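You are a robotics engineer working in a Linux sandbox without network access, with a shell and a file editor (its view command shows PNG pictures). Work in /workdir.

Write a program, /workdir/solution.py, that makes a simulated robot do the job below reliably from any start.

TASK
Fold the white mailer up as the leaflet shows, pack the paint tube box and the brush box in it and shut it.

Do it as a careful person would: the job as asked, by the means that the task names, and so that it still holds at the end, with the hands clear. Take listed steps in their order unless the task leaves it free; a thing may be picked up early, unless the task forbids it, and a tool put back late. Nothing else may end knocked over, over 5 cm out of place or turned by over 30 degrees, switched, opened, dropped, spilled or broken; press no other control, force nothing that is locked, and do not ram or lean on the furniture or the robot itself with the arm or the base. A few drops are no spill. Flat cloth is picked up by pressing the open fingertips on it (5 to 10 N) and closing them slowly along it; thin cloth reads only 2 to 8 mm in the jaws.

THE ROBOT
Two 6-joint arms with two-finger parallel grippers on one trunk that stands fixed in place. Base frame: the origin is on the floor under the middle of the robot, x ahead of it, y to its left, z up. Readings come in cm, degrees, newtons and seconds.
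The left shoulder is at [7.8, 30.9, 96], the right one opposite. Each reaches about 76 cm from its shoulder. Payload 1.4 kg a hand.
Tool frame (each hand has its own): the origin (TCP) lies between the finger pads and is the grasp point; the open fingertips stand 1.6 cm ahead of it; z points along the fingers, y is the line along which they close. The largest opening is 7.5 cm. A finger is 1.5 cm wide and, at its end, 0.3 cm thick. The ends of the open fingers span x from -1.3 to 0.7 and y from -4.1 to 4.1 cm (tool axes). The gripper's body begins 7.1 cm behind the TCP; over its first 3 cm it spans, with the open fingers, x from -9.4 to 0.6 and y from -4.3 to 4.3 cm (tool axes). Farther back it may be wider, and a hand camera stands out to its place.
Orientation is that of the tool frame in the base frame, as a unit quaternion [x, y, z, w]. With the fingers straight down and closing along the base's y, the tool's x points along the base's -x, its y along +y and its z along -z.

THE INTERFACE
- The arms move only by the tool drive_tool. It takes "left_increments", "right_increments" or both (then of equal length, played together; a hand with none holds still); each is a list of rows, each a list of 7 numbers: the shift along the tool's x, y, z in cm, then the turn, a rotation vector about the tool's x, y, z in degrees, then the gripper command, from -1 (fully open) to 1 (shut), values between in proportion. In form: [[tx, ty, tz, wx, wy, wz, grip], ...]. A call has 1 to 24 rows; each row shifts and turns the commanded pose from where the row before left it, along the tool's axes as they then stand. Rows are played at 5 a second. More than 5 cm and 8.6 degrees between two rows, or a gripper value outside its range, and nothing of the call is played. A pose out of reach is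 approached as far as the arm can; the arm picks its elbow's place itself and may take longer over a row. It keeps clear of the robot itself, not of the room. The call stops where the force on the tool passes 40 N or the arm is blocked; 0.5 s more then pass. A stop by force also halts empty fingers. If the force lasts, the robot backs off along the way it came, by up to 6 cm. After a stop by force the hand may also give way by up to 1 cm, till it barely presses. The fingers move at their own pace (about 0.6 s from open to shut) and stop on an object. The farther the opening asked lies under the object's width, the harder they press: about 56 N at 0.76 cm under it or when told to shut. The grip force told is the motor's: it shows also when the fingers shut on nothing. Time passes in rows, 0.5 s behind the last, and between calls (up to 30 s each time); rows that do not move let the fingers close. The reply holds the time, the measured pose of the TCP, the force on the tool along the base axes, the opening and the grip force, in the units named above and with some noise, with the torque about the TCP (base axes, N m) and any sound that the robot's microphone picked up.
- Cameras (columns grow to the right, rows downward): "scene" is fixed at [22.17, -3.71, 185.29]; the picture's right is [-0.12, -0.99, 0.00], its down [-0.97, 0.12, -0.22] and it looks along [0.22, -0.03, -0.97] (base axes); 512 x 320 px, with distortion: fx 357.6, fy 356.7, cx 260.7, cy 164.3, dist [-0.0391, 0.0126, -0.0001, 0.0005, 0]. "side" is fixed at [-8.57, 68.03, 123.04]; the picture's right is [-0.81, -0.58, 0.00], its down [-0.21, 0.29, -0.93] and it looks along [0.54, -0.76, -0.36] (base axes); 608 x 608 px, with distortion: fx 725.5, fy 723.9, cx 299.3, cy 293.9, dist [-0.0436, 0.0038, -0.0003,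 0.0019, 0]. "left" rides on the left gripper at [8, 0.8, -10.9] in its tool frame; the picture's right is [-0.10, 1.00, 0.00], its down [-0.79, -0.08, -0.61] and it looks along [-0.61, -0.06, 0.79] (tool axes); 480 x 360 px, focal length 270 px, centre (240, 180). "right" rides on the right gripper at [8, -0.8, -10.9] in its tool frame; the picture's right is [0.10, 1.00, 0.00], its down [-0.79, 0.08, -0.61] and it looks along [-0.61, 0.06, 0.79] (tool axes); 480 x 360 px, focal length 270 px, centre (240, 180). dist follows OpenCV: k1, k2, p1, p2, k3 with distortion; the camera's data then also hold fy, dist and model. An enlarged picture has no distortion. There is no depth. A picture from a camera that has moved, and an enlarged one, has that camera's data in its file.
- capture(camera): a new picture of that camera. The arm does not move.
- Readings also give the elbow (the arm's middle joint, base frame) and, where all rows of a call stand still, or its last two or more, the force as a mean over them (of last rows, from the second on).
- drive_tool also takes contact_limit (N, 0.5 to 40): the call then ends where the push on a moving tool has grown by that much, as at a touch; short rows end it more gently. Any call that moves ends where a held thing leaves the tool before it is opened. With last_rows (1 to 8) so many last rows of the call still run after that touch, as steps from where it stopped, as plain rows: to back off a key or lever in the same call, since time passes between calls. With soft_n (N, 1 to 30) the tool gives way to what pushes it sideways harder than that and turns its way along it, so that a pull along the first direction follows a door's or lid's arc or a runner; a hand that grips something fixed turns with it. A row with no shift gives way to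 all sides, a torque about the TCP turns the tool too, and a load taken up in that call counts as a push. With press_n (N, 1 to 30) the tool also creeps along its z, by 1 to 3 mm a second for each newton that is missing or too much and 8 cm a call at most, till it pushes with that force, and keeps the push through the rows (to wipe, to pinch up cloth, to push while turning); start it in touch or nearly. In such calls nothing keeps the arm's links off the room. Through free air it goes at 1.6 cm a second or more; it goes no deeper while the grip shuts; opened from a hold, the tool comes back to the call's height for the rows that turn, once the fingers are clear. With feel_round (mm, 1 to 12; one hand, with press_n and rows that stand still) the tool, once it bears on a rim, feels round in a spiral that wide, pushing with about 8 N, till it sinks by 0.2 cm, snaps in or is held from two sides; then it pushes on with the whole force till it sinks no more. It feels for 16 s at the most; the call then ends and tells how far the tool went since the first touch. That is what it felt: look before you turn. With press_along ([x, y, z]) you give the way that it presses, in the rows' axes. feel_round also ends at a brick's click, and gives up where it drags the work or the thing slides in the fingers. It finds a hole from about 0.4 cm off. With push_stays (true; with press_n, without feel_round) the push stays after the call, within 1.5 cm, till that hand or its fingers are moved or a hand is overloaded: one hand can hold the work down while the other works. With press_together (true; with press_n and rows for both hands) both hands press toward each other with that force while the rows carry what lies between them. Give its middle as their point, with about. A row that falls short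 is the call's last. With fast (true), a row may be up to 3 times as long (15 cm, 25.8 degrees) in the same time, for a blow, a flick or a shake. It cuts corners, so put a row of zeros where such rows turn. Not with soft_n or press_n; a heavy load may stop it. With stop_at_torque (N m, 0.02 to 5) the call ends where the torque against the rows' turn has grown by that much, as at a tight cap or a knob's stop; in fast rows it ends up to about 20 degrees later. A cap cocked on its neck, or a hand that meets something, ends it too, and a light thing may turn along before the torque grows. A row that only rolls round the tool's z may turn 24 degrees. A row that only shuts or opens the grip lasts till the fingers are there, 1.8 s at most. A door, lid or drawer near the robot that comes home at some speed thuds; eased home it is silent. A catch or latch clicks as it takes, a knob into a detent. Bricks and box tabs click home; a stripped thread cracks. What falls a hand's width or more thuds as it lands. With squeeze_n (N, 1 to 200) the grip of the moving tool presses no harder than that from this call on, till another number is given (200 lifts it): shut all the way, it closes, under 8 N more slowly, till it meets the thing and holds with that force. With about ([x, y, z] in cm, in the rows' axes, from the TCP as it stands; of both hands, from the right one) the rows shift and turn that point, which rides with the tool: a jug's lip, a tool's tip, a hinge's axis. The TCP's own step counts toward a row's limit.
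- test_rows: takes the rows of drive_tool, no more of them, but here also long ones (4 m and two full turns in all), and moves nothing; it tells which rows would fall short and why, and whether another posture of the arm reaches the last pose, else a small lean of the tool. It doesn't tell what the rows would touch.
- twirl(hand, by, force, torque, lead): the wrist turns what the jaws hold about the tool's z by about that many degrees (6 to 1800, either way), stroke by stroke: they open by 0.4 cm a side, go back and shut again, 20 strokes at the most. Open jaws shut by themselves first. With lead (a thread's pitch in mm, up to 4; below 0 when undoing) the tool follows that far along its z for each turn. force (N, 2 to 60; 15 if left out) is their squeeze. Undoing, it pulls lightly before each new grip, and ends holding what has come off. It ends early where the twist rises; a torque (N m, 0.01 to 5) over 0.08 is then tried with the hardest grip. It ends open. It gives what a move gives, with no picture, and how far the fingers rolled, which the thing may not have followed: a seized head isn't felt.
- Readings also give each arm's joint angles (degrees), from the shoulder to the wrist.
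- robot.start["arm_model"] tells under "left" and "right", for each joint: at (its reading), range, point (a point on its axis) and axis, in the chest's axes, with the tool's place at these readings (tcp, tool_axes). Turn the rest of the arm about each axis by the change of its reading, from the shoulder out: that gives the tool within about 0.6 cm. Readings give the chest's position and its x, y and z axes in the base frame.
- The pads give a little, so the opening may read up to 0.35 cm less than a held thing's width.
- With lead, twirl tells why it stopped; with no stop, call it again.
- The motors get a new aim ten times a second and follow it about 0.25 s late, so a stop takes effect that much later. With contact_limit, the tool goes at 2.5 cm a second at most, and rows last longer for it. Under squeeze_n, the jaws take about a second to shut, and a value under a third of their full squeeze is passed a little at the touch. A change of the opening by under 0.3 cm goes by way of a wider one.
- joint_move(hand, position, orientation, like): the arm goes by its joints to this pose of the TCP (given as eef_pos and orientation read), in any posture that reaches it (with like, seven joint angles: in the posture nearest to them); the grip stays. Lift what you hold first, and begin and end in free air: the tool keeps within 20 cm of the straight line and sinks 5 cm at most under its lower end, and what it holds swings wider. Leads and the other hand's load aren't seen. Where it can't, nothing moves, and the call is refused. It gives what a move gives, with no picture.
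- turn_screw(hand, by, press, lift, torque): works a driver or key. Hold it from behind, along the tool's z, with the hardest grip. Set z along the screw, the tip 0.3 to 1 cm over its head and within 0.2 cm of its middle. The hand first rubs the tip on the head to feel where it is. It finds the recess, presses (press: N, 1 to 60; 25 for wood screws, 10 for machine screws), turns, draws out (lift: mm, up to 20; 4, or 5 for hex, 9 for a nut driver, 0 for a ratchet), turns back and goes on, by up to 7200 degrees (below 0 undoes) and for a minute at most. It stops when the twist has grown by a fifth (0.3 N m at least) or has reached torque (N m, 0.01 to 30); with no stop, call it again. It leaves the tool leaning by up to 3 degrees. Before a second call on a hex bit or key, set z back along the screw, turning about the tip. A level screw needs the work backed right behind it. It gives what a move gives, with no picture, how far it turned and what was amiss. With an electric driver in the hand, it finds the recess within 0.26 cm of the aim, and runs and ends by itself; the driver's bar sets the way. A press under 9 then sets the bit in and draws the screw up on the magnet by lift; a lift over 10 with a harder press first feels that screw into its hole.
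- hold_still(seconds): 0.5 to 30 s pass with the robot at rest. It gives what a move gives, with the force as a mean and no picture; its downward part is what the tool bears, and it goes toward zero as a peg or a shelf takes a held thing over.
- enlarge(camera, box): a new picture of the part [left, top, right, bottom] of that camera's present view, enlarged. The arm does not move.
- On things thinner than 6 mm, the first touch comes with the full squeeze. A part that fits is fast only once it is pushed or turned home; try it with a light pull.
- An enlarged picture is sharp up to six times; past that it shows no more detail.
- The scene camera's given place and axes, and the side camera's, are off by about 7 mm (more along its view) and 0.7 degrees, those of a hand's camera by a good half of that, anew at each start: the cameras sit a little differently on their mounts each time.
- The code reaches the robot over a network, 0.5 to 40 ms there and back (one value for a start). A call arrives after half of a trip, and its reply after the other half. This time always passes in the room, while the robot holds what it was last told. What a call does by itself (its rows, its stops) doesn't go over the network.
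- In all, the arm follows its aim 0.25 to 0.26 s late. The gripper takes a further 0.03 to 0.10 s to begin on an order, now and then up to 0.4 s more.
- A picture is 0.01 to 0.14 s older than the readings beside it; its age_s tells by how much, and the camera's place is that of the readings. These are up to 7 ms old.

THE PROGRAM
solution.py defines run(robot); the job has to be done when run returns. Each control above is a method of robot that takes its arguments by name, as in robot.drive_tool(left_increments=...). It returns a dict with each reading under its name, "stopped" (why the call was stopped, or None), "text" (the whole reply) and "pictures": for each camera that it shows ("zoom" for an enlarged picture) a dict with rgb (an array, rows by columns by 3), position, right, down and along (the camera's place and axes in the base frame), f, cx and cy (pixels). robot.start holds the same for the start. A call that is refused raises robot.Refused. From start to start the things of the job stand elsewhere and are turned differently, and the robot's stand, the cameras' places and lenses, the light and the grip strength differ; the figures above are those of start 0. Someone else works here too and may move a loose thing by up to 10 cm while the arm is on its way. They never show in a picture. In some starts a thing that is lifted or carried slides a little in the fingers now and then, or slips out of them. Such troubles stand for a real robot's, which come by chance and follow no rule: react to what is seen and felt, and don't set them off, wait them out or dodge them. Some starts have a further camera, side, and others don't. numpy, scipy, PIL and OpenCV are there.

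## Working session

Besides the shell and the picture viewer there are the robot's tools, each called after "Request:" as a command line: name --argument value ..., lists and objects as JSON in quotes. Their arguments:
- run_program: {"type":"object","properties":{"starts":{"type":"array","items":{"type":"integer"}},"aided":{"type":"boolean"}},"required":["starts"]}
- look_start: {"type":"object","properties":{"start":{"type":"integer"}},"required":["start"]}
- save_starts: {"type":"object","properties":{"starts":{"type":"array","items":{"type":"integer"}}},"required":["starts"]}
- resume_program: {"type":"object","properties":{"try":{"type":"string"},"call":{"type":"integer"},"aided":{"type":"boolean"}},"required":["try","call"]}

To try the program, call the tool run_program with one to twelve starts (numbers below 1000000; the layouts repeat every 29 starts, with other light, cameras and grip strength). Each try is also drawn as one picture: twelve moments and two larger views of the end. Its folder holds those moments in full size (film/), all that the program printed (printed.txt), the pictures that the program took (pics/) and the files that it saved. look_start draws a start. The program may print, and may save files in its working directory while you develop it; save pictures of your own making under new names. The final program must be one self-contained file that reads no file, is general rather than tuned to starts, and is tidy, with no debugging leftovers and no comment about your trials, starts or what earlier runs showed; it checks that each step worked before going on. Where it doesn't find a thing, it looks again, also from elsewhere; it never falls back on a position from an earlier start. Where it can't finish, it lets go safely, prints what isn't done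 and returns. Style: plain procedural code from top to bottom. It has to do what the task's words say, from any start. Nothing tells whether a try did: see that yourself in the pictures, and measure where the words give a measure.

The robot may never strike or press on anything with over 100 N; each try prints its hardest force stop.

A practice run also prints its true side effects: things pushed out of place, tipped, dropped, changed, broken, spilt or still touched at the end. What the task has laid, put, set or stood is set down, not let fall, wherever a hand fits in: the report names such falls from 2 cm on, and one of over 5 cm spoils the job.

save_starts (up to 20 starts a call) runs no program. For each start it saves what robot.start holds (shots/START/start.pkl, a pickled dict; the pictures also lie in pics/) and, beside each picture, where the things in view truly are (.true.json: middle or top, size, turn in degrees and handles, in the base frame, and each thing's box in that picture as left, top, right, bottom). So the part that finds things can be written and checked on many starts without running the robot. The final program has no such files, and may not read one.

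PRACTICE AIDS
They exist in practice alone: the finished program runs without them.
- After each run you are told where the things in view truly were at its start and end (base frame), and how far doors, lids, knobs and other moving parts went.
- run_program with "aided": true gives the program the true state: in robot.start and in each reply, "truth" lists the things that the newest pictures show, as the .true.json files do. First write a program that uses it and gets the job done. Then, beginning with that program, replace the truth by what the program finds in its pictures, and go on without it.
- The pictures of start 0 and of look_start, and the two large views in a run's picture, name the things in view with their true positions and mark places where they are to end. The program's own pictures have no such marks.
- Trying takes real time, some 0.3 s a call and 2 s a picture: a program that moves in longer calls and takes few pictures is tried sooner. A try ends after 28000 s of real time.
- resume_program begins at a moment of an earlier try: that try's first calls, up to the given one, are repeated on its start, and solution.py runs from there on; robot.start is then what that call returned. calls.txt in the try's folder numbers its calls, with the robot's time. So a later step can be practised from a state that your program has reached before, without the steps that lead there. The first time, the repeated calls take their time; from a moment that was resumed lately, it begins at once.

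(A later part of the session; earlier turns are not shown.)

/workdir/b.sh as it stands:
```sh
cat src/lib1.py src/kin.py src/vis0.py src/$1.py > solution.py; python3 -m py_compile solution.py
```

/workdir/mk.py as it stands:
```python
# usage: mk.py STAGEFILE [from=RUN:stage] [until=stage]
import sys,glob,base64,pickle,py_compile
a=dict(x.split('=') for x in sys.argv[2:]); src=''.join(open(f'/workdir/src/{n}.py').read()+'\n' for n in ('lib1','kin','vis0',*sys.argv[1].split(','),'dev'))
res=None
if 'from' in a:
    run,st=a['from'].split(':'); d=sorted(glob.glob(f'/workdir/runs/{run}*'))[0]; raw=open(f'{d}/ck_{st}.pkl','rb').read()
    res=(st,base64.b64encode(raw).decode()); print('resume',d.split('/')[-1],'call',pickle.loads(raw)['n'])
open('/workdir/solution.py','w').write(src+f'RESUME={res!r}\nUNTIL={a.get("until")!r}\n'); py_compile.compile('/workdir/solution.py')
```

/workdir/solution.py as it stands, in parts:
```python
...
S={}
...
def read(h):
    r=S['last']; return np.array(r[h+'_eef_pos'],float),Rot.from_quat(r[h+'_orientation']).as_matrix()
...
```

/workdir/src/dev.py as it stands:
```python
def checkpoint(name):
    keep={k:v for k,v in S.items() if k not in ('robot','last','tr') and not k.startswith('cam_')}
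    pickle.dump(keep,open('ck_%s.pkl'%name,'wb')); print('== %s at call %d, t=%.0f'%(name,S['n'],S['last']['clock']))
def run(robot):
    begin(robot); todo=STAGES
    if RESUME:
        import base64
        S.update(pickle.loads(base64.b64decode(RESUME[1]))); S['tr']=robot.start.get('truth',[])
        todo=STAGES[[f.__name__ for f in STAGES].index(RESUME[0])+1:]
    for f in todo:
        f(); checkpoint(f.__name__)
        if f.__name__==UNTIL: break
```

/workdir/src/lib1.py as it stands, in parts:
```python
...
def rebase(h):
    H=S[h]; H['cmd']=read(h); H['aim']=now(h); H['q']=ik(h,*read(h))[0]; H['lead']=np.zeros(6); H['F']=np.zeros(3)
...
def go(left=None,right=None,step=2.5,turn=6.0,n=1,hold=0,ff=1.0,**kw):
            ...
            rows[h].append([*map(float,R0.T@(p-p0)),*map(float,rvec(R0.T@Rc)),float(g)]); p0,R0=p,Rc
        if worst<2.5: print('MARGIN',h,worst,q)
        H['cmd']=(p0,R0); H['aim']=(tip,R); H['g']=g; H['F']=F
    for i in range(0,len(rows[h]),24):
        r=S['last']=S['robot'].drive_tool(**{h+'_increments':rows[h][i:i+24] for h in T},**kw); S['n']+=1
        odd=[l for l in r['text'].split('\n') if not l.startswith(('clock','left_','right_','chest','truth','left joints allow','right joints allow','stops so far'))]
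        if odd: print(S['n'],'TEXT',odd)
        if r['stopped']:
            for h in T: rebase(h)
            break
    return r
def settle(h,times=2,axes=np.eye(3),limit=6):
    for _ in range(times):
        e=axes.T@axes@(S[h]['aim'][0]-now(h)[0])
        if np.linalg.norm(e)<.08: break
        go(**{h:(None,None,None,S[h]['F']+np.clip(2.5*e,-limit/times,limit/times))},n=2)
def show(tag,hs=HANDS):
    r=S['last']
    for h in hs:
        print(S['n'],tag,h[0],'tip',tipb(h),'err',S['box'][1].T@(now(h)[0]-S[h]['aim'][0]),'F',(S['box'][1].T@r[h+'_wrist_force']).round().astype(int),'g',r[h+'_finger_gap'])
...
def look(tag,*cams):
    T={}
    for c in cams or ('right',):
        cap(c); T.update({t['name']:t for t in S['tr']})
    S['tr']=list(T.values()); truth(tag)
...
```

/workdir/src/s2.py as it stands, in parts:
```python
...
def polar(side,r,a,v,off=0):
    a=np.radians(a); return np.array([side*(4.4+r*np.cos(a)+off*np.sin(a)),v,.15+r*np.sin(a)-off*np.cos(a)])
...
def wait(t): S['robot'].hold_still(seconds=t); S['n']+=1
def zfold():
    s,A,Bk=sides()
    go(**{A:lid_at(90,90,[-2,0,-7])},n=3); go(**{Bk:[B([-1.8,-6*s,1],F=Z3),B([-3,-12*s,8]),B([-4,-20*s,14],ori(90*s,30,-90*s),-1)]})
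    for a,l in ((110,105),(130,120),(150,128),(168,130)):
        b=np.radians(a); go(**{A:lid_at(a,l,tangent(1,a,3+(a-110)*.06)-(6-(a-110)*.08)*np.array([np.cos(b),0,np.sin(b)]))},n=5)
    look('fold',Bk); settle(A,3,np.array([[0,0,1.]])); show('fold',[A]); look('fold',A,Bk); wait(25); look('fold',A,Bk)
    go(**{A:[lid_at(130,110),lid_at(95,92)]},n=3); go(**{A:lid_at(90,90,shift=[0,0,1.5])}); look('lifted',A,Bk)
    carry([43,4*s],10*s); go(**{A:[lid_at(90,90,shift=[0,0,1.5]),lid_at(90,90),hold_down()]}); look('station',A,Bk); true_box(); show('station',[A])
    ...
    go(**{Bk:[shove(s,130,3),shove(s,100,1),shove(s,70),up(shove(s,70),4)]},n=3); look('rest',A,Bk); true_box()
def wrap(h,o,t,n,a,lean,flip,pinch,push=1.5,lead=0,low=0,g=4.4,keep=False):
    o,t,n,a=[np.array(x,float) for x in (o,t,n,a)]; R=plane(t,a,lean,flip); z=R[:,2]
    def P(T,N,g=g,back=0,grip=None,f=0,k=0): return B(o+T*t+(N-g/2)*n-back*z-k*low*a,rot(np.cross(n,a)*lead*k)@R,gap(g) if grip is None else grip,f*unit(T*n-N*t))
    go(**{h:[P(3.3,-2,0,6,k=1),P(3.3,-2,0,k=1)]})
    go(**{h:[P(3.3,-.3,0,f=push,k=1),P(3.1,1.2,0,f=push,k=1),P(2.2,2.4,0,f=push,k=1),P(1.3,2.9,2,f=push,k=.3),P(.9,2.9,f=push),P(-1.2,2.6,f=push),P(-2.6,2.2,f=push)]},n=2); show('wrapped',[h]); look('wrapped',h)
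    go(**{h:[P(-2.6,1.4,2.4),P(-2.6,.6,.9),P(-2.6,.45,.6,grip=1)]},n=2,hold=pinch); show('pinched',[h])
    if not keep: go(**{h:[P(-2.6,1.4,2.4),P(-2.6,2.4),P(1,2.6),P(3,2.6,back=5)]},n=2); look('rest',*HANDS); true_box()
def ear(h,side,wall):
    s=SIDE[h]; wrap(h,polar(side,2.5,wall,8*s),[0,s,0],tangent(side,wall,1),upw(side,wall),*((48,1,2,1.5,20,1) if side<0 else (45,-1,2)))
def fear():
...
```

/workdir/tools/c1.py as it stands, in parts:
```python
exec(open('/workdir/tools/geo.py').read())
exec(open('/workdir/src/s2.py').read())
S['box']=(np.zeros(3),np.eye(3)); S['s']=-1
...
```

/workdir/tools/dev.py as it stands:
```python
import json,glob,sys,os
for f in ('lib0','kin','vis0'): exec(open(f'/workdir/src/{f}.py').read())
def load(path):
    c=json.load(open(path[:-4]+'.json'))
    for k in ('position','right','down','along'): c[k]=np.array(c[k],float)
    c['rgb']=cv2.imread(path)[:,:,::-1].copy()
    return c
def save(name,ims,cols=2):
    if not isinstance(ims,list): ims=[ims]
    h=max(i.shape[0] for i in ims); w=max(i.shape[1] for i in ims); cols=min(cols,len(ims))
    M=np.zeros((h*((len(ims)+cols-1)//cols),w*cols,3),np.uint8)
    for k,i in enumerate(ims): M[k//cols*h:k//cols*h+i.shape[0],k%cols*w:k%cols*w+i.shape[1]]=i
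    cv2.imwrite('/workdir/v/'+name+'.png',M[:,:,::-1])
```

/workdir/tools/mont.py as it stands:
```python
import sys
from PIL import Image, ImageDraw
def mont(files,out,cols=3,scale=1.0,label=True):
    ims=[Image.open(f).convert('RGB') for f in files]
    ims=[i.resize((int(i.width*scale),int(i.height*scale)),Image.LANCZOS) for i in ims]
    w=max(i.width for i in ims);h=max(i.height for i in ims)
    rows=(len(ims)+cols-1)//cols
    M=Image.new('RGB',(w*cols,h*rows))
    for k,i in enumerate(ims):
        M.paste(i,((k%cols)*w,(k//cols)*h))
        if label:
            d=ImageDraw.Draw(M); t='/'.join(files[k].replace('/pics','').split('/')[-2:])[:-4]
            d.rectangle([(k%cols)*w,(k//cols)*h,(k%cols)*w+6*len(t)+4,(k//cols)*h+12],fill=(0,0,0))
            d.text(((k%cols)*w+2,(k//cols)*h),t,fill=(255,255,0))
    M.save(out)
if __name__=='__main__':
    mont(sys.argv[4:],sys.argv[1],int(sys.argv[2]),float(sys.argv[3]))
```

Request:
run_program --starts '[0]' --aided true

```text
start 0: the program ran to its end; ended at 205 s after 123 calls; force stops 0; side effects: mailer lid is still touched; mailer flap is still touched; picture: runs/037_start0/film.png
truly, at the start (base frame, cm): white mailer middle [41.1, -4.9, 74.1], turned -91.0 degrees; paint tube box middle [55.9, -25.3, 76.0], turned -133.0 degrees; white mailer inside top [41.5, -4.9, 74.3], turned -91.0 degrees; brush box middle [56.6, 11.4, 75.5], turned -61.0 degrees; white mailer right inner wall middle [40.9, -21.2, 74.1], turned to 0.0 degrees (shut 90.0, open 0.0); white mailer left inner wall middle [41.3, 11.4, 74.1], turned to -0.0 degrees (shut 90.0, open 0.0); white mailer left wall top middle [41.2, 8.7, 74.1], turned to -0.0 degrees (shut 90.0, open 0.0); white mailer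 right wall top middle [40.9, -18.5, 74.1], turned to -0.0 degrees (shut 90.0, open 0.0)
truly, at the end (base frame, cm): white mailer middle [40.2, -4.6, 74.2], turned -99.0 degrees; paint tube box middle [53.0, -36.5, 76.0], turned -179.0 degrees; white mailer inside top [40.6, -4.7, 74.3], turned -99.0 degrees; brush box middle [53.3, 28.8, 75.5], turned 0.0 degrees; white mailer lid middle [45.3, -5.5, 83.3], turned to 3.1 degrees (shut 90.0, open 0.0); white mailer tuck flap middle [45.7, -5.5, 89.6], turned to -0.4 degrees (shut 90.0, open 0.0); white mailer left lid wing middle [46.8, 3.3, 83.3], turned to 0.4 degrees (shut 90.0, open 0.0); white mailer right lid wing middle [43.9, -14.3, 83.3], turned to 1.1 degrees (shut 90.0, open 0.0); white mailer left front ear middle [38.6, 3.7, 76.7], turned to 91.8 degrees (shut 90.0, open 0.0); white mailer left back ear middle [45.9, 4.4, 76.5], turned to 17.0 degrees (shut 90.0, open 0.0); white mailer left outer wall middle [42.0, 6.0, 74.2], turned to 0.3 degrees (shut 90.0, open 0.0); white mailer back wall middle [44.8, -5.4, 76.6], turned to 83.7 degrees (shut 90.0, open 0.0); white mailer left wall top middle [42.4, 8.7, 74.4], turned to 32.5 degrees (shut 90.0, open 0.0); white mailer left inner wall middle [42.8, 11.0, 75.8], turned to -0.5 degrees (shut 90.0, open 0.0); white mailer front wall middle [35.5, -3.8, 76.5], turned to 79.8 degrees (shut 90.0, open 0.0); white mailer right back ear middle [43.5, -15.1, 76.4], turned to -9.3 degrees (shut 90.0, open 0.0)
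truly, parts that move: white mailer right inner wall turns from 90 (shut) to 0 (open) degrees: 0 at the start, 0 to 23.6 on the way, 10.4 at the end; white mailer left inner wall turns from 90 (shut) to 0 (open) degrees: -0 at the start, -0.5 to 5.6 on the way, -0.5 at the end; white mailer left wall top turns from 90 (shut) to 0 (open) degrees: -0 at the start, -0.1 to 32.5 on the way, 32.5 at the end; white mailer right wall top turns from 90 (shut) to 0 (open) degrees: -0 at the start, -0 to 16.6 on the way, 4.5 at the end; white mailer left lid wing turns from 90 (shut) to 0 (open) degrees: 0 at the start, -3.9 to 0.9 on the way, 0.4 at the end; white mailer left back ear turns from 90 (shut) to 0 (open) degrees: 0 at the start, -9.4 to 28.4 on the way, 17 at the end; white mailer right lid wing turns from 90 (shut) to 0 (open) degrees: 0 at the start, 0 to 1.5 on the way, 1.1 at the end; white mailer right back ear turns from 90 (shut) to 0 (open) degrees: 0 at the start, -21.5 to 0.3 on the way, -9.3 at the end
y2 t0
51 fold back=146 lid=-9 Rbe=-22 Rin=10 Rtop=4 @40.1 -3.6 74.1 y2 t0
55 lifted back=82 Lbe=-9 Rbe=-9 Rtop=4 @38.9 -4.2 75.0 y0 t7
58 station back=85 Lbe=-9 Rbe=-9 Rin=10 Rtop=4 @42.0 -3.9 74.2 y-9 t0
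58 station r tip [ 5.3 -2.4 11.1] err [-0.4 -0.5 -0.4] F [-1  1 14] g 0.2
== zfold at call 58, t=103
61 lifted back=79 Lbe=-9 Rbe=-9 @41.2 -3.9 78.0 y-9 t7
66 up back=98 front=83 Lbe=-9 Lout=3 lid=6 Rbe=-9 @41.2 -4.1 75.5 y-9 t18
69 creased back=82 front=41 Lbe=-9 lid=7 Rbe=-9 @40.9 -4.0 74.3 y-9 t2
== front at call 69, t=118
(93 r4.1 T4)(100 r3.7 T4)(112 r3.7 T5)(124 r3.6 T5)(137 r3.6 T5)(142 r3.5 T6)(143 r3.5 T7)(145 r3.5 T8)78 over l tip [-1.8  3.2  2.4] err [-0.7  0.2  0.2] F [-7  2 11] g 0.01
80 over back=88 front=142 Lbe=-9 Lfe=-10 Rbe=-9 @41.0 -4.0 74.1 y-9 t0
83 over back=88 front=144 Lbe=-9 Lfe=-15 Rbe=-9 @41.1 -4.0 74.1 y-9 t0
86 rest back=88 front=86 Lbe=-9 Rbe=-9 @41.1 -4.0 74.2 y-9 t0
== over at call 86, t=157
88 wrapped l tip [-5.4  5.3  2.4] err [-0.8 -0.1 -0.3] F [1 1 1] g 4.39
89 wrapped back=88 front=78 Lbe=-9 Lfe=151 Rbe=-9 @41.1 -4.0 74.1 y-9 t0
90 pinched l tip [-4.4  5.4  2.6] err [ 0.  -0.  -0.1] F [0 0 0] g 0.61
93 rest back=88 front=80 Lbe=-9 Lfe=93 Rbe=-9 @41.0 -4.0 74.2 y-9 t0
== fear at call 93, t=168
96 wrapped l tip [5.  5.8 3. ] err [0.5 0.4 0.4] F [-2  2  0] g 4.44
97 wrapped back=84 front=80 Lbe=28 Lfe=93 Lwing=-4 Rbe=-9 @41.0 -4.0 74.2 y-9 t1
98 pinched l tip [4.4 5.8 2.8] err [0.  0.4 0.1] F [0 2 1] g 0.23
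101 rest back=87 front=80 Lbe=17 Lfe=93 lid=-3 Rbe=-9 @40.9 -4.1 74.2 y-9 t0
== bear at call 101, t=185
104 lifted back=80 front=80 Lbe=17 Lfe=93 Rbe=-9 @40.3 -4.2 76.5 y-9 t4
108 under back=84 front=80 Lbe=17 Lfe=93 Lin=6 Lout=5 Ltop=6 lid=3 Rbe=-9 @40.2 -4.7 74.2 y-9 t0
109 raised l tip [-0.1  8.8  8.5] err [-0.1  0.   0.1] F [-1  1  0] g 0.0
111 raised back=84 front=80 Lbe=17 Lfe=93 Ltop=32 lid=3 Rbe=-9 @40.2 -4.7 74.2 y-9 t0
112 over l tip [-1.2  7.8  3.8] err [-1.2  0.6 -1. ] F [0 1 0] g 4.78
114 over back=84 front=80 Lbe=17 Lfe=93 Ltop=32 lid=3 Rbe=-9 @40.2 -4.7 74.2 y-9 t0
115 down l tip [-0.5  7.5  1.5] err [-0.5  0.3 -0.4] F [0 0 0] g 4.01
117 down back=84 front=80 Lbe=17 Lfe=93 Ltop=32 lid=3 Rbe=-9 @40.2 -4.6 74.2 y-9 t0
118 pinched l tip [0.1 8.  1.9] err [0.1 0.1 0.1] F [1 1 2] g 0.17
120 pinched back=84 front=80 Lbe=17 Lfe=92 Ltop=32 lid=3 Rbe=-9 @40.2 -4.6 74.1 y-9 t0
== side1 at call 120, t=204
123 free back=84 front=80 Lbe=17 Lfe=92 Ltop=32 lid=3 Rbe=-9 @40.2 -4.6 74.2 y-9 t0
== test at call 123, t=205
```

```bash
cd /workdir && python3 - <<'E'
s=open('src/s2.py').read()
s=s.replace("pinch,push=1.5,lead=0,low=0,g=4.4","pinch,push=1,lead=0,low=0,r=2.6,g=4.4")
s=s.replace("[P(3.3,-2,0,6,k=1),P(3.3,-2,0,k=1)]","[P(r,-2,0,6,k=1),P(r,-2,0,k=1)]")
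s=s.replace("P(3.3,-.3,0,f=push,k=1),P(3.1,1.2,0,f=push,k=1),P(2.2,2.4,0,f=push,k=1),P(1.3,2.9,2,f=push,k=.3),P(.9,2.9,f=push),P(-1.2,2.6,f=push),P(-2.6,2.2,f=push)","P(r,-.3,0,f=push,k=1),P(.9*r,.43*r,0,f=push,k=1),P(.6*r,.8*r,0,f=push,k=1),P(1,2.6,2,f=push,k=.3),P(.7,2.7,f=push),P(-1.2,2.6,f=push),P(-2.6,2.5)")
s=s.replace("(48,1,2,1.5,20,1)","(48,1,2,1.5,18,1,3)").replace("polar(side,2.5,wall,8*s)","polar(side,2.3 if side>0 else 2.5,wall,8*s)")
open('src/s2.py','w').write(s)
s=open('src/dev.py').read()
s=s.replace("pickle.dump(keep,open('ck_%s.pkl'%name,'wb')); print(","pickle.dump(keep,open('ck_%s.pkl'%name,'wb')); log(")
s=s.replace("    for f in todo:\n        f();","    for f in todo:\n        if f.__name__==LOUD: S['loud']=True\n        f();")
s="""import builtins
def log(*a,**k): builtins.print(*a,**k,file=open('log.txt','a'))
def print(*a,**k):
    log(*a,**k)
    if S.get('loud') or 'TEXT' in a or 'MARGIN' in a: builtins.print(*a,**k)
"""+s
open('src/dev.py','w').write(s)
s=open('mk.py').read()
s=s.replace("""UNTIL={a.get("until")!r}\\n""","""UNTIL={a.get("until")!r}\\nLOUD={a.get("loud","start")!r}\\n""")
open('mk.py','w').write(s)
E
python3 mk.py s2 loud=bear; tail -3 solution.py
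```

```text
RESUME=None
UNTIL=None
LOUD='bear'
```

Request:
run_program --starts '[0]' --aided true

```text
start 0: the program crashed; ended at 58 s after 34 calls; force stops 0; side effects: mailer is still touched; mailer lid is still touched; mailer flap is still touched; picture: runs/038_start0/film.png
truly, at the start (base frame, cm): white mailer middle [41.1, -4.9, 74.1], turned -91.0 degrees; paint tube box middle [55.9, -25.3, 76.0], turned -133.0 degrees; white mailer inside top [41.5, -4.9, 74.3], turned -91.0 degrees; brush box middle [56.6, 11.4, 75.5], turned -61.0 degrees; white mailer right inner wall middle [40.9, -21.2, 74.1], turned to 0.0 degrees (shut 90.0, open 0.0); white mailer left inner wall middle [41.3, 11.4, 74.1], turned to -0.0 degrees (shut 90.0, open 0.0); white mailer left wall top middle [41.2, 8.7, 74.1], turned to -0.0 degrees (shut 90.0, open 0.0); white mailer right wall top middle [40.9, -18.5, 74.1], turned to -0.0 degrees (shut 90.0, open 0.0)
truly, at the end (base frame, cm): white mailer middle [39.0, -4.2, 74.2], turned -90.0 degrees; paint tube box middle [53.4, -36.2, 76.0], turned -180.0 degrees; white mailer inside top [39.4, -4.2, 74.3], turned -90.0 degrees; brush box middle [53.3, 28.5, 75.5], turned 0.0 degrees; white mailer tuck flap middle [43.4, -4.2, 89.6], turned to -0.7 degrees (shut 90.0, open 0.0); white mailer lid middle [43.5, -4.2, 83.3], turned to 1.9 degrees (shut 90.0, open 0.0); white mailer left outer wall middle [39.1, 6.6, 74.2], turned to 0.8 degrees (shut 90.0, open 0.0); white mailer left front ear middle [32.4, 5.7, 74.2], turned to 1.1 degrees (shut 90.0, open 0.0); white mailer right lid wing middle [43.4, -13.1, 83.4], turned to 0.5 degrees (shut 90.0, open 0.0); white mailer left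 back ear middle [43.5, 5.6, 76.4], turned to 1.1 degrees (shut 90.0, open 0.0); white mailer left wall top middle [39.1, 9.4, 74.2], turned to 0.2 degrees (shut 90.0, open 0.0); white mailer front wall middle [32.2, -4.1, 74.2], turned to 0.5 degrees (shut 90.0, open 0.0); white mailer back wall middle [43.4, -4.2, 76.6], turned to 88.7 degrees (shut 90.0, open 0.0); white mailer left inner wall middle [39.1, 12.1, 74.3], turned to 0.1 degrees (shut 90.0, open 0.0); white mailer left lid wing middle [43.5, 4.7, 83.3], turned to 0.8 degrees (shut 90.0, open 0.0); white mailer right back ear middle [43.4, -14.0, 76.5], turned to 0.1 degrees (shut 90.0, open 0.0)
truly, parts that move: white mailer right inner wall turns from 90 (shut) to 0 (open) degrees: 0 at the start, 0 to 6.3 on the way, 1.4 at the end; white mailer left inner wall turns from 90 (shut) to 0 (open) degrees: -0 at the start, -0 to 0.1 on the way, 0.1 at the end; white mailer left wall top turns from 90 (shut) to 0 (open) degrees: -0 at the start, -0 to 0.2 on the way, 0.2 at the end; white mailer right wall top turns from 90 (shut) to 0 (open) degrees: -0 at the start, -0 to 31.2 on the way, 15.2 at the end; white mailer left lid wing turns from 90 (shut) to 0 (open) degrees: 0 at the start, 0 to 0.8 on the way, 0.8 at the end; white mailer left back ear turns from 90 (shut) to 0 (open) degrees: 0 at the start, 0 to 1.1 on the way, 1.1 at the end; white mailer right lid wing turns from 90 (shut) to 0 (open) degrees: 0 at the start, 0 to 0.5 on the way, 0.5 at the end; white mailer right back ear turns from 90 (shut) to 0 (open) degrees: 0 at the start, 0 to 0.1 on the way, 0.1 at the end
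Traceback (most recent call last):
  File "solution.py", line 462, in run
    f(); checkpoint(f.__name__)
    ~^^
  File "solution.py", line 372, in lid_up
    go(**{A:[lifter(s,90,11.2,1.5,g,55,0,1.5) for g in (2,1)]+[lifter(s,90,11.2,1.5,.3,55,0,1.5,0,1)]},n=2,hold=2); show('gripped',[A]); look('gripped',A,Bk); true_box()
                                                                                                                    ~~~~^^^^^^^^^^^^^^^
  File "solution.py", line 88, in show
    print(S['n'],tag,h[0],'tip',tipb(h),'err',S['box'][1].T@(now(h)[0]-S[h]['aim'][0]),'F',(S['box'][1].T@r[h+'_wrist_force']).round().astype(int),'g',r[h+'_finger_gap'])
    ~~~~~^^^^^^^^^^^^^^^^^^^^^^^^^^^^^^^^^^^^^^^^^^^^^^^^^^^^^^^^^^^^^^^^^^^^^^^^^^^^^^^^^^^^^^^^^^^^^^^^^^^^^^^^^^^^^^^^^^^^^^^^^^^^^^^^^^^^^^^^^^^^^^^^^^^^^^^^^^^^^^^^^
  File "solution.py", line 450, in print
    if S.get('loud') or 'TEXT' in a or 'MARGIN' in a: builtins.print(*a,**k)
                        ^^^^^^^^^^^
ValueError: The truth value of an array with more than one element is ambiguous. Use a.any() or a.all()
```

```bash
cd /workdir && sed -i "s/or 'TEXT' in a or 'MARGIN' in a:/or any(isinstance(x,str) and x in ('TEXT','MARGIN') for x in a):/" src/dev.py && python3 mk.py s2 loud=bear
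```

```text
(no output)
```

Request:
run_program --starts '[0]' --aided true

```text
start 0: the program ran to its end; ended at 205 s after 123 calls; force stops 0; side effects: mailer lid is still touched; mailer flap is still touched; picture: runs/039_start0/film.png
truly, at the start (base frame, cm): white mailer middle [41.1, -4.9, 74.1], turned -91.0 degrees; paint tube box middle [55.9, -25.3, 76.0], turned -133.0 degrees; white mailer inside top [41.5, -4.9, 74.3], turned -91.0 degrees; brush box middle [56.6, 11.4, 75.5], turned -61.0 degrees; white mailer right inner wall middle [40.9, -21.2, 74.1], turned to 0.0 degrees (shut 90.0, open 0.0); white mailer left inner wall middle [41.3, 11.4, 74.1], turned to -0.0 degrees (shut 90.0, open 0.0); white mailer left wall top middle [41.2, 8.7, 74.1], turned to -0.0 degrees (shut 90.0, open 0.0); white mailer right wall top middle [40.9, -18.5, 74.1], turned to -0.0 degrees (shut 90.0, open 0.0)
truly, at the end (base frame, cm): white mailer middle [40.8, -4.6, 74.2], turned -99.0 degrees; paint tube box middle [53.4, -36.2, 76.0], turned -180.0 degrees; white mailer inside top [41.1, -4.7, 74.3], turned -99.0 degrees; brush box middle [53.3, 28.5, 75.5], turned 0.0 degrees; white mailer lid middle [45.8, -5.5, 83.3], turned to 2.6 degrees (shut 90.0, open 0.0); white mailer tuck flap middle [46.2, -5.5, 89.6], turned to -0.6 degrees (shut 90.0, open 0.0); white mailer left lid wing middle [47.2, 3.3, 83.3], turned to 1.4 degrees (shut 90.0, open 0.0); white mailer right lid wing middle [44.4, -14.3, 83.3], turned to 0.6 degrees (shut 90.0, open 0.0); white mailer left front ear middle [39.2, 3.7, 76.7], turned to 91.0 degrees (shut 90.0, open 0.0); white mailer left back ear middle [46.3, 4.3, 76.5], turned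 to 18.8 degrees (shut 90.0, open 0.0); white mailer left outer wall middle [42.5, 6.0, 74.2], turned to 0.4 degrees (shut 90.0, open 0.0); white mailer back wall middle [45.3, -5.4, 76.6], turned to 84.2 degrees (shut 90.0, open 0.0); white mailer left wall top middle [42.9, 8.7, 74.4], turned to 33.6 degrees (shut 90.0, open 0.0); white mailer left inner wall middle [43.3, 10.9, 75.9], turned to -0.4 degrees (shut 90.0, open 0.0); white mailer front wall middle [36.0, -3.8, 76.5], turned to 81.2 degrees (shut 90.0, open 0.0); white mailer right back ear middle [44.0, -15.1, 76.4], turned to -9.3 degrees (shut 90.0, open 0.0)
truly, parts that move: white mailer right inner wall turns from 90 (shut) to 0 (open) degrees: 0 at the start, 0 to 4.7 on the way, 1.2 at the end; white mailer left inner wall turns from 90 (shut) to 0 (open) degrees: -0 at the start, -0.4 to 5.7 on the way, -0.4 at the end; white mailer left wall top turns from 90 (shut) to 0 (open) degrees: -0 at the start, -0 to 33.6 on the way, 33.6 at the end; white mailer right wall top turns from 90 (shut) to 0 (open) degrees: -0 at the start, -0 to 30.9 on the way, 14.5 at the end; white mailer left lid wing turns from 90 (shut) to 0 (open) degrees: 0 at the start, -0.9 to 1.4 on the way, 1.4 at the end; white mailer left back ear turns from 90 (shut) to 0 (open) degrees: 0 at the start, -9.5 to 37.4 on the way, 18.8 at the end; white mailer right lid wing turns from 90 (shut) to 0 (open) degrees: 0 at the start, 0 to 0.7 on the way, 0.6 at the end; white mailer right back ear turns from 90 (shut) to 0 (open) degrees: 0 at the start, -21.6 to 0 on the way, -9.3 at the end
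96 wrapped l tip [4.3 5.7 2.4] err [ 0.1  0.3 -0.1] F [-1  1  0] g 4.4
97 wrapped back=85 front=81 Lbe=37 Lfe=92 Rbe=-9 @41.4 -4.1 74.2 y-9 t1
98 pinched l tip [4.3 5.7 2.4] err [ 0.   0.3 -0.1] F [0 2 1] g 0.22
101 rest back=86 front=81 Lbe=18 Lfe=92 lid=-3 Rbe=-9 @41.4 -4.1 74.2 y-9 t0
104 lifted back=80 front=81 Lbe=19 Lfe=92 Rbe=-9 @40.7 -4.3 76.5 y-9 t4
108 under back=84 front=81 Lbe=18 Lfe=92 Lin=6 Lout=5 Ltop=6 lid=2 Rbe=-9 @40.8 -4.7 74.2 y-9 t0
109 raised l tip [-0.1  8.8  8.6] err [-0.1  0.   0.1] F [0 1 0] g 0.0
111 raised back=84 front=81 Lbe=19 Lfe=92 Ltop=34 lid=3 Rbe=-9 @40.8 -4.7 74.2 y-9 t0
112 over l tip [-1.3  7.9  3.6] err [-1.3  0.6 -1.2] F [ 0 -1  0] g 4.78
114 over back=84 front=81 Lbe=19 Lfe=92 Ltop=34 lid=3 Rbe=-9 @40.8 -4.7 74.2 y-9 t0
115 down l tip [-0.5  7.5  1.5] err [-0.5  0.3 -0.5] F [ 0  0 -1] g 4.0
117 down back=84 front=81 Lbe=19 Lfe=92 Ltop=34 lid=3 Rbe=-9 @40.8 -4.6 74.2 y-9 t0
118 pinched l tip [0.1 8.  1.8] err [ 0.1  0.  -0. ] F [ 0 -1  3] g 0.2
120 pinched back=84 front=81 Lbe=19 Lfe=91 Ltop=34 lid=3 Rbe=-9 @40.8 -4.6 74.1 y-9 t0
123 free back=84 front=81 Lbe=19 Lfe=91 Ltop=34 lid=3 Rbe=-9 @40.8 -4.6 74.2 y-9 t0
```

```bash
cd /workdir && ls runs/039_start0/pics | grep png | tail -24 | tr '\n' ' '; grep -n "" runs/039_start0/calls.txt | sed -n 94,101p
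```

```text
099_right.png 100_left.png 102_right.png 103_left.png 107_left.png 110_left.png 111_right.png 116_left.png 120_left.png 121_right.png 123_right.png 124_left.png 128_right.png 129_left.png 131_left.png 132_right.png 134_left.png 135_right.png 137_left.png 138_right.png 141_left.png 142_right.png 144_left.png 145_right.png 94:94 172.3 s drive_tool
95:95 176.7 s drive_tool
96:96 180.1 s drive_tool
97:97 180.1 s capture
98:98 182.2 s drive_tool
99:99 184.6 s drive_tool
100:100 184.6 s capture
101:101 184.7 s capture
```

```bash
cd /workdir && python3 tools/mont.py v/a.png 3 0.85 runs/039_start0/pics/116_left.png runs/039_start0/pics/120_left.png runs/039_start0/pics/121_right.png
```

```text
(no output)
```

View /workdir/v/a.png

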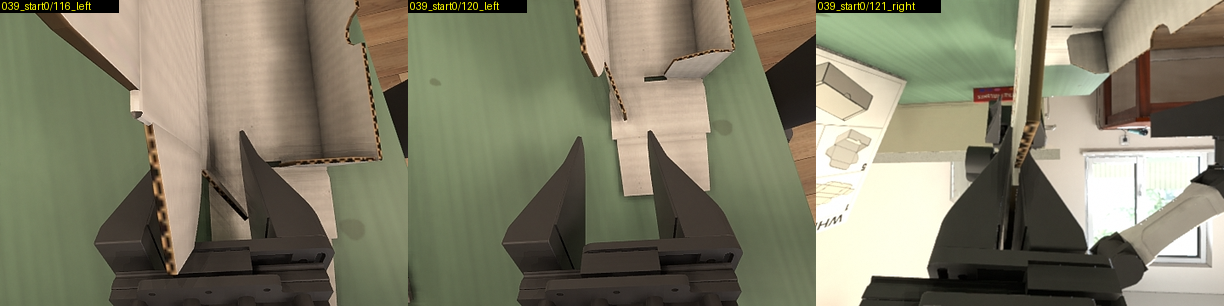

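```bash
cd /workdir && python3 - <<'E'
s=open('src/s2.py').read()
s=s.replace("P(1,2.6,2,f=push,k=.3),P(.7,2.7,f=push),P(-1.2,2.6,f=push)","*[P(1.2,2.2,g*j/4,f=push,k=1-j/4) for j in (1,2,3,4)],P(.3,2.5,f=push),P(-1.2,2.5,f=push)")
open('src/s2.py','w').write(s)
E
python3 mk.py s2 loud=bear
```

```text
(no output)
```

Request:
run_program --starts '[0]' --aided true

```text
start 0: the program ran to its end; ended at 201 s after 123 calls; force stops 2, the hardest at 40 N; side effects: mailer lid is still touched; mailer flap is still touched; picture: runs/040_start0/film.png
truly, at the start (base frame, cm): white mailer middle [41.1, -4.9, 74.1], turned -91.0 degrees; paint tube box middle [55.9, -25.3, 76.0], turned -133.0 degrees; white mailer inside top [41.5, -4.9, 74.3], turned -91.0 degrees; brush box middle [56.6, 11.4, 75.5], turned -61.0 degrees; white mailer right inner wall middle [40.9, -21.2, 74.1], turned to 0.0 degrees (shut 90.0, open 0.0); white mailer left inner wall middle [41.3, 11.4, 74.1], turned to -0.0 degrees (shut 90.0, open 0.0); white mailer left wall top middle [41.2, 8.7, 74.1], turned to -0.0 degrees (shut 90.0, open 0.0); white mailer right wall top middle [40.9, -18.5, 74.1], turned to -0.0 degrees (shut 90.0, open 0.0)
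truly, at the end (base frame, cm): white mailer middle [45.9, -6.2, 74.1], turned -103.0 degrees; paint tube box middle [53.4, -36.2, 76.0], turned -180.0 degrees; white mailer inside top [46.3, -6.3, 74.3], turned -103.0 degrees; brush box middle [53.3, 28.5, 75.5], turned 0.0 degrees; white mailer lid middle [45.5, -6.1, 79.9], turned to -70.6 degrees (shut 90.0, open 0.0); white mailer tuck flap middle [45.4, -6.1, 86.2], turned to -0.1 degrees (shut 90.0, open 0.0); white mailer right lid wing middle [43.5, -14.8, 79.9], turned to 1.1 degrees (shut 90.0, open 0.0); white mailer back wall middle [47.9, -6.7, 74.9], turned to 162.1 degrees (shut 90.0, open 0.0); white mailer right back ear middle [46.7, -15.1, 76.6], turned to -76.4 degrees (shut 90.0, open 0.0); white mailer front wall middle [39.2, -4.7, 74.2], turned to 1.0 degrees (shut 90.0, open 0.0); white mailer right outer wall middle [43.4, -16.7, 74.2], turned to 0.2 degrees (shut 90.0, open 0.0); white mailer left lid wing middle [47.5, 2.5, 79.9], turned to 0.6 degrees (shut 90.0, open 0.0); white mailer right front ear middle [37.1, -14.3, 74.2], turned to 1.0 degrees (shut 90.0, open 0.0); white mailer left back ear middle [50.5, 1.4, 76.6], turned to -76.4 degrees (shut 90.0, open 0.0); white mailer right wall top middle [42.8, -19.5, 74.2], turned to 4.7 degrees (shut 90.0, open 0.0); white mailer left front ear middle [41.6, 4.9, 74.2], turned to 1.0 degrees (shut 90.0, open 0.0)
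truly, parts that move: white mailer right inner wall turns from 90 (shut) to 0 (open) degrees: 0 at the start, 0 to 23.3 on the way, 10.3 at the end; white mailer left inner wall turns from 90 (shut) to 0 (open) degrees: -0 at the start, -0.1 to 0.5 on the way, 0.4 at the end; white mailer left wall top turns from 90 (shut) to 0 (open) degrees: -0 at the start, -0 to 1.2 on the way, 1 at the end; white mailer right wall top turns from 90 (shut) to 0 (open) degrees: -0 at the start, -0 to 16.7 on the way, 4.7 at the end; white mailer left lid wing turns from 90 (shut) to 0 (open) degrees: 0 at the start, 0 to 0.7 on the way, 0.6 at the end; white mailer left back ear turns from 90 (shut) to 0 (open) degrees: 0 at the start, -76.4 to 0.9 on the way, -76.4 at the end; white mailer right lid wing turns from 90 (shut) to 0 (open) degrees: 0 at the start, 0 to 1.5 on the way, 1.1 at the end; white mailer right back ear turns from 90 (shut) to 0 (open) degrees: 0 at the start, -76.4 to 0.3 on the way, -76.4 at the end
anded pose is now the measured one']
63 TEXT ['stopped in row 12 (left hand): the held thing left the tool; the commanded pose is now the measured one']
MARGIN left -67.6453432092706 [  24.3  104.8  111.2 -143.6   51.8  -93. ]
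86 TEXT ['left hand out of reach, approached as far as the arm can: row 9 (row 9: joint 4 at its end (1 is at the shoulder); short by 0.8 cm and 6.0 degrees)']
MARGIN left -56.789749874600034 [  37.8   86.   132.4 -131.    65.6  -88.9]
MARGIN left -43.028678613637226 [  37.8   86.4  132.1 -131.    65.6  -88.9]
MARGIN left -57.46560912477378 [  16.1   93.2  139.9 -145.5   43.9  -89.2]
MARGIN left -53.72711565610609 [ 8.6 67.6 39.2 74.3 45.6 -5.7]
93 TEXT ['left hand out of reach, approached as far as the arm can: row 22 (row 22: joint 4 at its end (1 is at the shoulder); short by 0.2 cm and 3.0 degrees)']
94 TEXT ['left hand out of reach, approached as far as the arm can: row 1 (row 1: joint 4 at its end (1 is at the shoulder); short by 0.3 cm and 5.0 degrees)']
95 TEXT ['left hand out of reach, approached as far as the arm can: row 2 (row 2: joint 4 at its end (1 is at the shoulder); short by 0.7 cm and 3.0 degrees)']
96 wrapped l tip [-3.  18.6  3.2] err [-7.2 13.2  0.7] F [2 0 0] g 4.39
97 wrapped back=139 Lbe=-6 lid=-62 Rbe=-6 @44.6 -6.0 74.1 y-13 t0
98 pinched l tip [-2.5 18.1  3.4] err [-6.8 12.7  1. ] F [-2  0 -1] g 0.0
99 TEXT ['left hand out of reach, approached as far as the arm can: row 8 (row 8: joint 4 at its end (1 is at the shoulder); short by 2.1 cm and 0.0 degrees)']
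101 rest back=139 Lbe=-6 lid=-62 Rbe=-6 @44.6 -6.1 74.1 y-13 t0
102 TEXT ['left hand out of reach, approached as far as the arm can: row 11 (row 11: joint 4 at its end (1 is at the shoulder); short by 0.4 cm and 3.0 degrees)']
104 lifted back=124 lid=-43 Rtop=5 @44.8 -6.2 74.2 y-13 t0
108 under back=143 lid=-49 Rbe=-10 Rtop=5 @45.8 -6.2 74.1 y-13 t0
109 raised l tip [-12.1  17.9   8.5] err [-12.1   9.2   0. ] F [1 0 0] g 0.02
111 raised back=149 Lbe=-29 lid=-57 Rbe=-29 Rtop=5 @45.8 -6.2 74.1 y-13 t0
112 over l tip [-9.9 18.2  4.2] err [-9.9 10.9 -0.7] F [-1 -1  1] g 4.8
114 over back=153 lid=-61 Rbe=-42 @45.8 -6.2 74.1 y-13 t0
115 down l tip [-8.  17.   2.8] err [-8.   9.8  0.8] F [1 0 1] g 4.01
117 down back=158 lid=-66 Rbe=-59 @45.8 -6.2 74.1 y-13 t0
118 pinched l tip [-8. 17.  3.] err [-8.   9.   1.2] F [ 0  0 -1] g 0.0
120 pinched back=162 lid=-70 Rbe=-75 @45.9 -6.2 74.1 y-13 t0
123 free back=162 Lbe=-76 lid=-71 Rbe=-76 Rtop=5 @45.9 -6.2 74.1 y-13 t0
```

```bash
cd /workdir && head -30 runs/040_start0/log.txt | cut -c1-230 | tail -22
```

```text
== crease at call 30, t=46
34 gripped r tip [ 4.6 -1.7 11.3] err [ 0.2 -0.2 -0. ] F [1 0 0] g 0.22
36 gripped back=89 @39.0 -4.1 74.2 y0 t0
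== lid_up at call 36, t=58
43 fold back=138 Rbe=-4 Rin=10 Rtop=5 @39.7 -3.9 74.1 y1 t0
45 TEXT ['stopped in row 2 (right hand): the arm was blocked; the commanded pose is now the measured one']
45 fold r tip [-2.7 -1.2  8.6] err [0. 0. 0.] F [1 1 1] g 0.2
47 fold back=131 lid=5 Rin=10 Rtop=5 @39.8 -3.6 74.2 y2 t1
50 fold back=133 lid=5 Rin=10 Rtop=5 @39.7 -3.6 74.2 y1 t0
54 lifted back=82 Rtop=5 @38.1 -4.4 74.8 y1 t6
57 station back=72 lid=16 Rtop=5 @41.0 -3.4 74.4 y-9 t3
57 station r tip [ 6.7 -2.1 10.5] err [-0.2 -0.1 -0.8] F [ 1  1 18] g 0.2
== zfold at call 57, t=102
60 lifted back=71 lid=6 @38.5 -4.0 76.4 y-9 t9
61 TEXT ['stopped in row 7 (left hand): the force on the tool passed its limit at 40 N (the readings are from after the stop); the commanded pose is now the measured one']
62 TEXT ['stopped in row 3 (left hand): the force on the tool passed its limit at 40 N (the readings are from after the stop); the commanded pose is now the measured one']
63 TEXT ['stopped in row 12 (left hand): the held thing left the tool; the commanded pose is now the measured one']
65 up back=77 lid=9 @39.3 -4.2 74.2 y-10 t1
68 creased back=77 lid=9 @39.3 -4.3 74.2 y-10 t1
== front at call 68, t=113
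(66 r4.2 T6)(92 r4.8 T5)(105 r4.2 T6)(110 r3.5 T6)(116 r3.2 T7)(124 r3.1 T8)(134 r2.5 T9)(149 r1.6 T9)77 over l tip [-3.1  3.4  1.1] err [-1.8  0.4 -1.4] F [-6 -2  0] g 0.03
79 over back=120 Lout=2 lid=-16 @44.9 -5.8 74.8 y-14 t8
```

```bash
cd /workdir && python3 - <<'E'
s=open('src/s2.py').read()
s=s.replace("look('fold',Bk); settle(A,3,np.array([[0,0,1.]])); show('fold',[A]); look('fold',A,Bk); wait(25);","go(**{A:(None,None,None,S[A]['F']+[0,0,-2.5])},n=3); show('fold',[A]); look('fold',A,Bk); wait(30);")
open('src/s2.py','w').write(s)
s=open('src/lib1.py').read()
s=s.replace("            for h in T: rebase(h)\n","            for h in T: rebase(h)\n            assert S.get('may_stop')\n")
open('src/lib1.py','w').write(s)
E
python3 mk.py s2 loud=bear
```

```text
(no output)
```

Request:
run_program --starts '[0]' --aided true

```text
start 0: the program ran to its end; ended at 211 s after 120 calls; force stops 0; side effects: mailer lid is still touched; mailer flap is still touched; picture: runs/041_start0/film.png
truly, at the start (base frame, cm): white mailer middle [41.1, -4.9, 74.1], turned -91.0 degrees; paint tube box middle [55.9, -25.3, 76.0], turned -133.0 degrees; white mailer inside top [41.5, -4.9, 74.3], turned -91.0 degrees; brush box middle [56.6, 11.4, 75.5], turned -61.0 degrees; white mailer right inner wall middle [40.9, -21.2, 74.1], turned to 0.0 degrees (shut 90.0, open 0.0); white mailer left inner wall middle [41.3, 11.4, 74.1], turned to -0.0 degrees (shut 90.0, open 0.0); white mailer left wall top middle [41.2, 8.7, 74.1], turned to -0.0 degrees (shut 90.0, open 0.0); white mailer right wall top middle [40.9, -18.5, 74.1], turned to -0.0 degrees (shut 90.0, open 0.0)
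truly, at the end (base frame, cm): white mailer middle [40.0, -5.1, 74.2], turned -94.0 degrees; paint tube box middle [53.2, -36.6, 76.0], turned -180.0 degrees; white mailer inside top [40.4, -5.1, 74.4], turned -94.0 degrees; brush box middle [53.3, 28.8, 75.5], turned 0.0 degrees; white mailer lid middle [45.3, -5.5, 83.2], turned to 4.6 degrees (shut 90.0, open 0.0); white mailer left inner wall middle [40.7, 4.0, 79.5], turned to 59.7 degrees (shut 90.0, open 0.0); white mailer tuck flap middle [45.6, -5.5, 89.5], turned to -0.6 degrees (shut 90.0, open 0.0); white mailer left wall top middle [40.9, 6.3, 78.3], turned to 49.0 degrees (shut 90.0, open 0.0); white mailer left front ear middle [37.8, 3.2, 76.8], turned to 88.0 degrees (shut 90.0, open 0.0); white mailer left lid wing middle [45.9, 3.4, 83.3], turned to 0.8 degrees (shut 90.0, open 0.0); white mailer right lid wing middle [44.5, -14.4, 83.3], turned to 1.1 degrees (shut 90.0, open 0.0); white mailer left outer wall middle [40.7, 4.8, 76.1], turned to 50.1 degrees (shut 90.0, open 0.0); white mailer left back ear middle [43.4, 2.7, 76.7], turned to 87.9 degrees (shut 90.0, open 0.0); white mailer back wall middle [44.7, -5.4, 76.6], turned to 83.1 degrees (shut 90.0, open 0.0); white mailer front wall middle [35.3, -4.7, 76.7], turned to 82.9 degrees (shut 90.0, open 0.0); white mailer right back ear middle [43.9, -15.3, 76.4], turned to -0.9 degrees (shut 90.0, open 0.0)
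truly, parts that move: white mailer right inner wall turns from 90 (shut) to 0 (open) degrees: 0 at the start, 0 to 23.6 on the way, 10.6 at the end; white mailer left inner wall turns from 90 (shut) to 0 (open) degrees: -0 at the start, -0.1 to 111.1 on the way, 59.7 at the end; white mailer left wall top turns from 90 (shut) to 0 (open) degrees: -0 at the start, -0.1 to 92.4 on the way, 49 at the end; white mailer right wall top turns from 90 (shut) to 0 (open) degrees: -0 at the start, -0 to 16.5 on the way, 4.8 at the end; white mailer left lid wing turns from 90 (shut) to 0 (open) degrees: 0 at the start, -1.3 to 0.8 on the way, 0.8 at the end; white mailer left back ear turns from 90 (shut) to 0 (open) degrees: 0 at the start, -1.2 to 172 on the way, 87.9 at the end; white mailer right lid wing turns from 90 (shut) to 0 (open) degrees: 0 at the start, 0 to 1.5 on the way, 1.1 at the end; white mailer right back ear turns from 90 (shut) to 0 (open) degrees: 0 at the start, -11.3 to 0.6 on the way, -0.9 at the end
93 wrapped l tip [3.9 5.7 2.2] err [-0.3  0.3 -0.2] F [-3  2  0] g 4.38
94 wrapped back=83 front=83 Lbe=140 Lfe=92 @40.7 -4.4 74.2 y-4 t1
95 pinched l tip [3.8 5.7 2.2] err [-0.6  0.3 -0.3] F [-2  1  0] g 0.49
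98 rest back=85 front=83 Lbe=92 Lfe=92 @40.8 -4.4 74.2 y-5 t0
101 lifted back=78 front=83 Lbe=92 Lfe=92 @40.0 -4.5 76.3 y-3 t2
105 under back=83 front=83 Lbe=92 Lfe=92 Lin=4 Lout=7 Ltop=5 lid=4 @40.0 -5.1 74.2 y-4 t0
106 raised l tip [-0.   9.2  8.3] err [-0.   0.4 -0.1] F [-1  3  0] g 0.0
108 raised back=82 front=83 Lbe=92 Lfe=92 Lin=5 Lout=82 Ltop=6 lid=4 @40.0 -5.1 74.2 y-4 t0
109 over l tip [-0.   7.1  4.9] err [-0.  -0.1  0.1] F [ 1 -1  2] g 4.77
111 over back=82 front=83 Lbe=92 Lfe=92 Lin=12 Lout=89 Ltop=78 lid=4 @40.0 -5.1 74.1 y-4 t0
112 down l tip [0.3 6.5 2.6] err [ 0.3 -0.7  0.6] F [-1  0  2] g 4.02
114 down back=82 front=83 Lbe=91 Lfe=90 Lin=39 Lout=88 Ltop=92 lid=4 @40.0 -5.1 74.1 y-4 t0
115 pinched l tip [0.4 8.  2.3] err [ 0.4 -0.   0.5] F [ 1 -1  3] g 0.82
117 pinched back=82 front=83 Lbe=89 Lfe=89 Lin=111 Lout=90 Ltop=69 lid=4 @40.0 -5.1 74.1 y-4 t0
120 free back=83 front=83 Lbe=88 Lfe=88 Lin=60 Lout=50 Ltop=49 lid=5 @40.0 -5.1 74.2 y-4 t1
```

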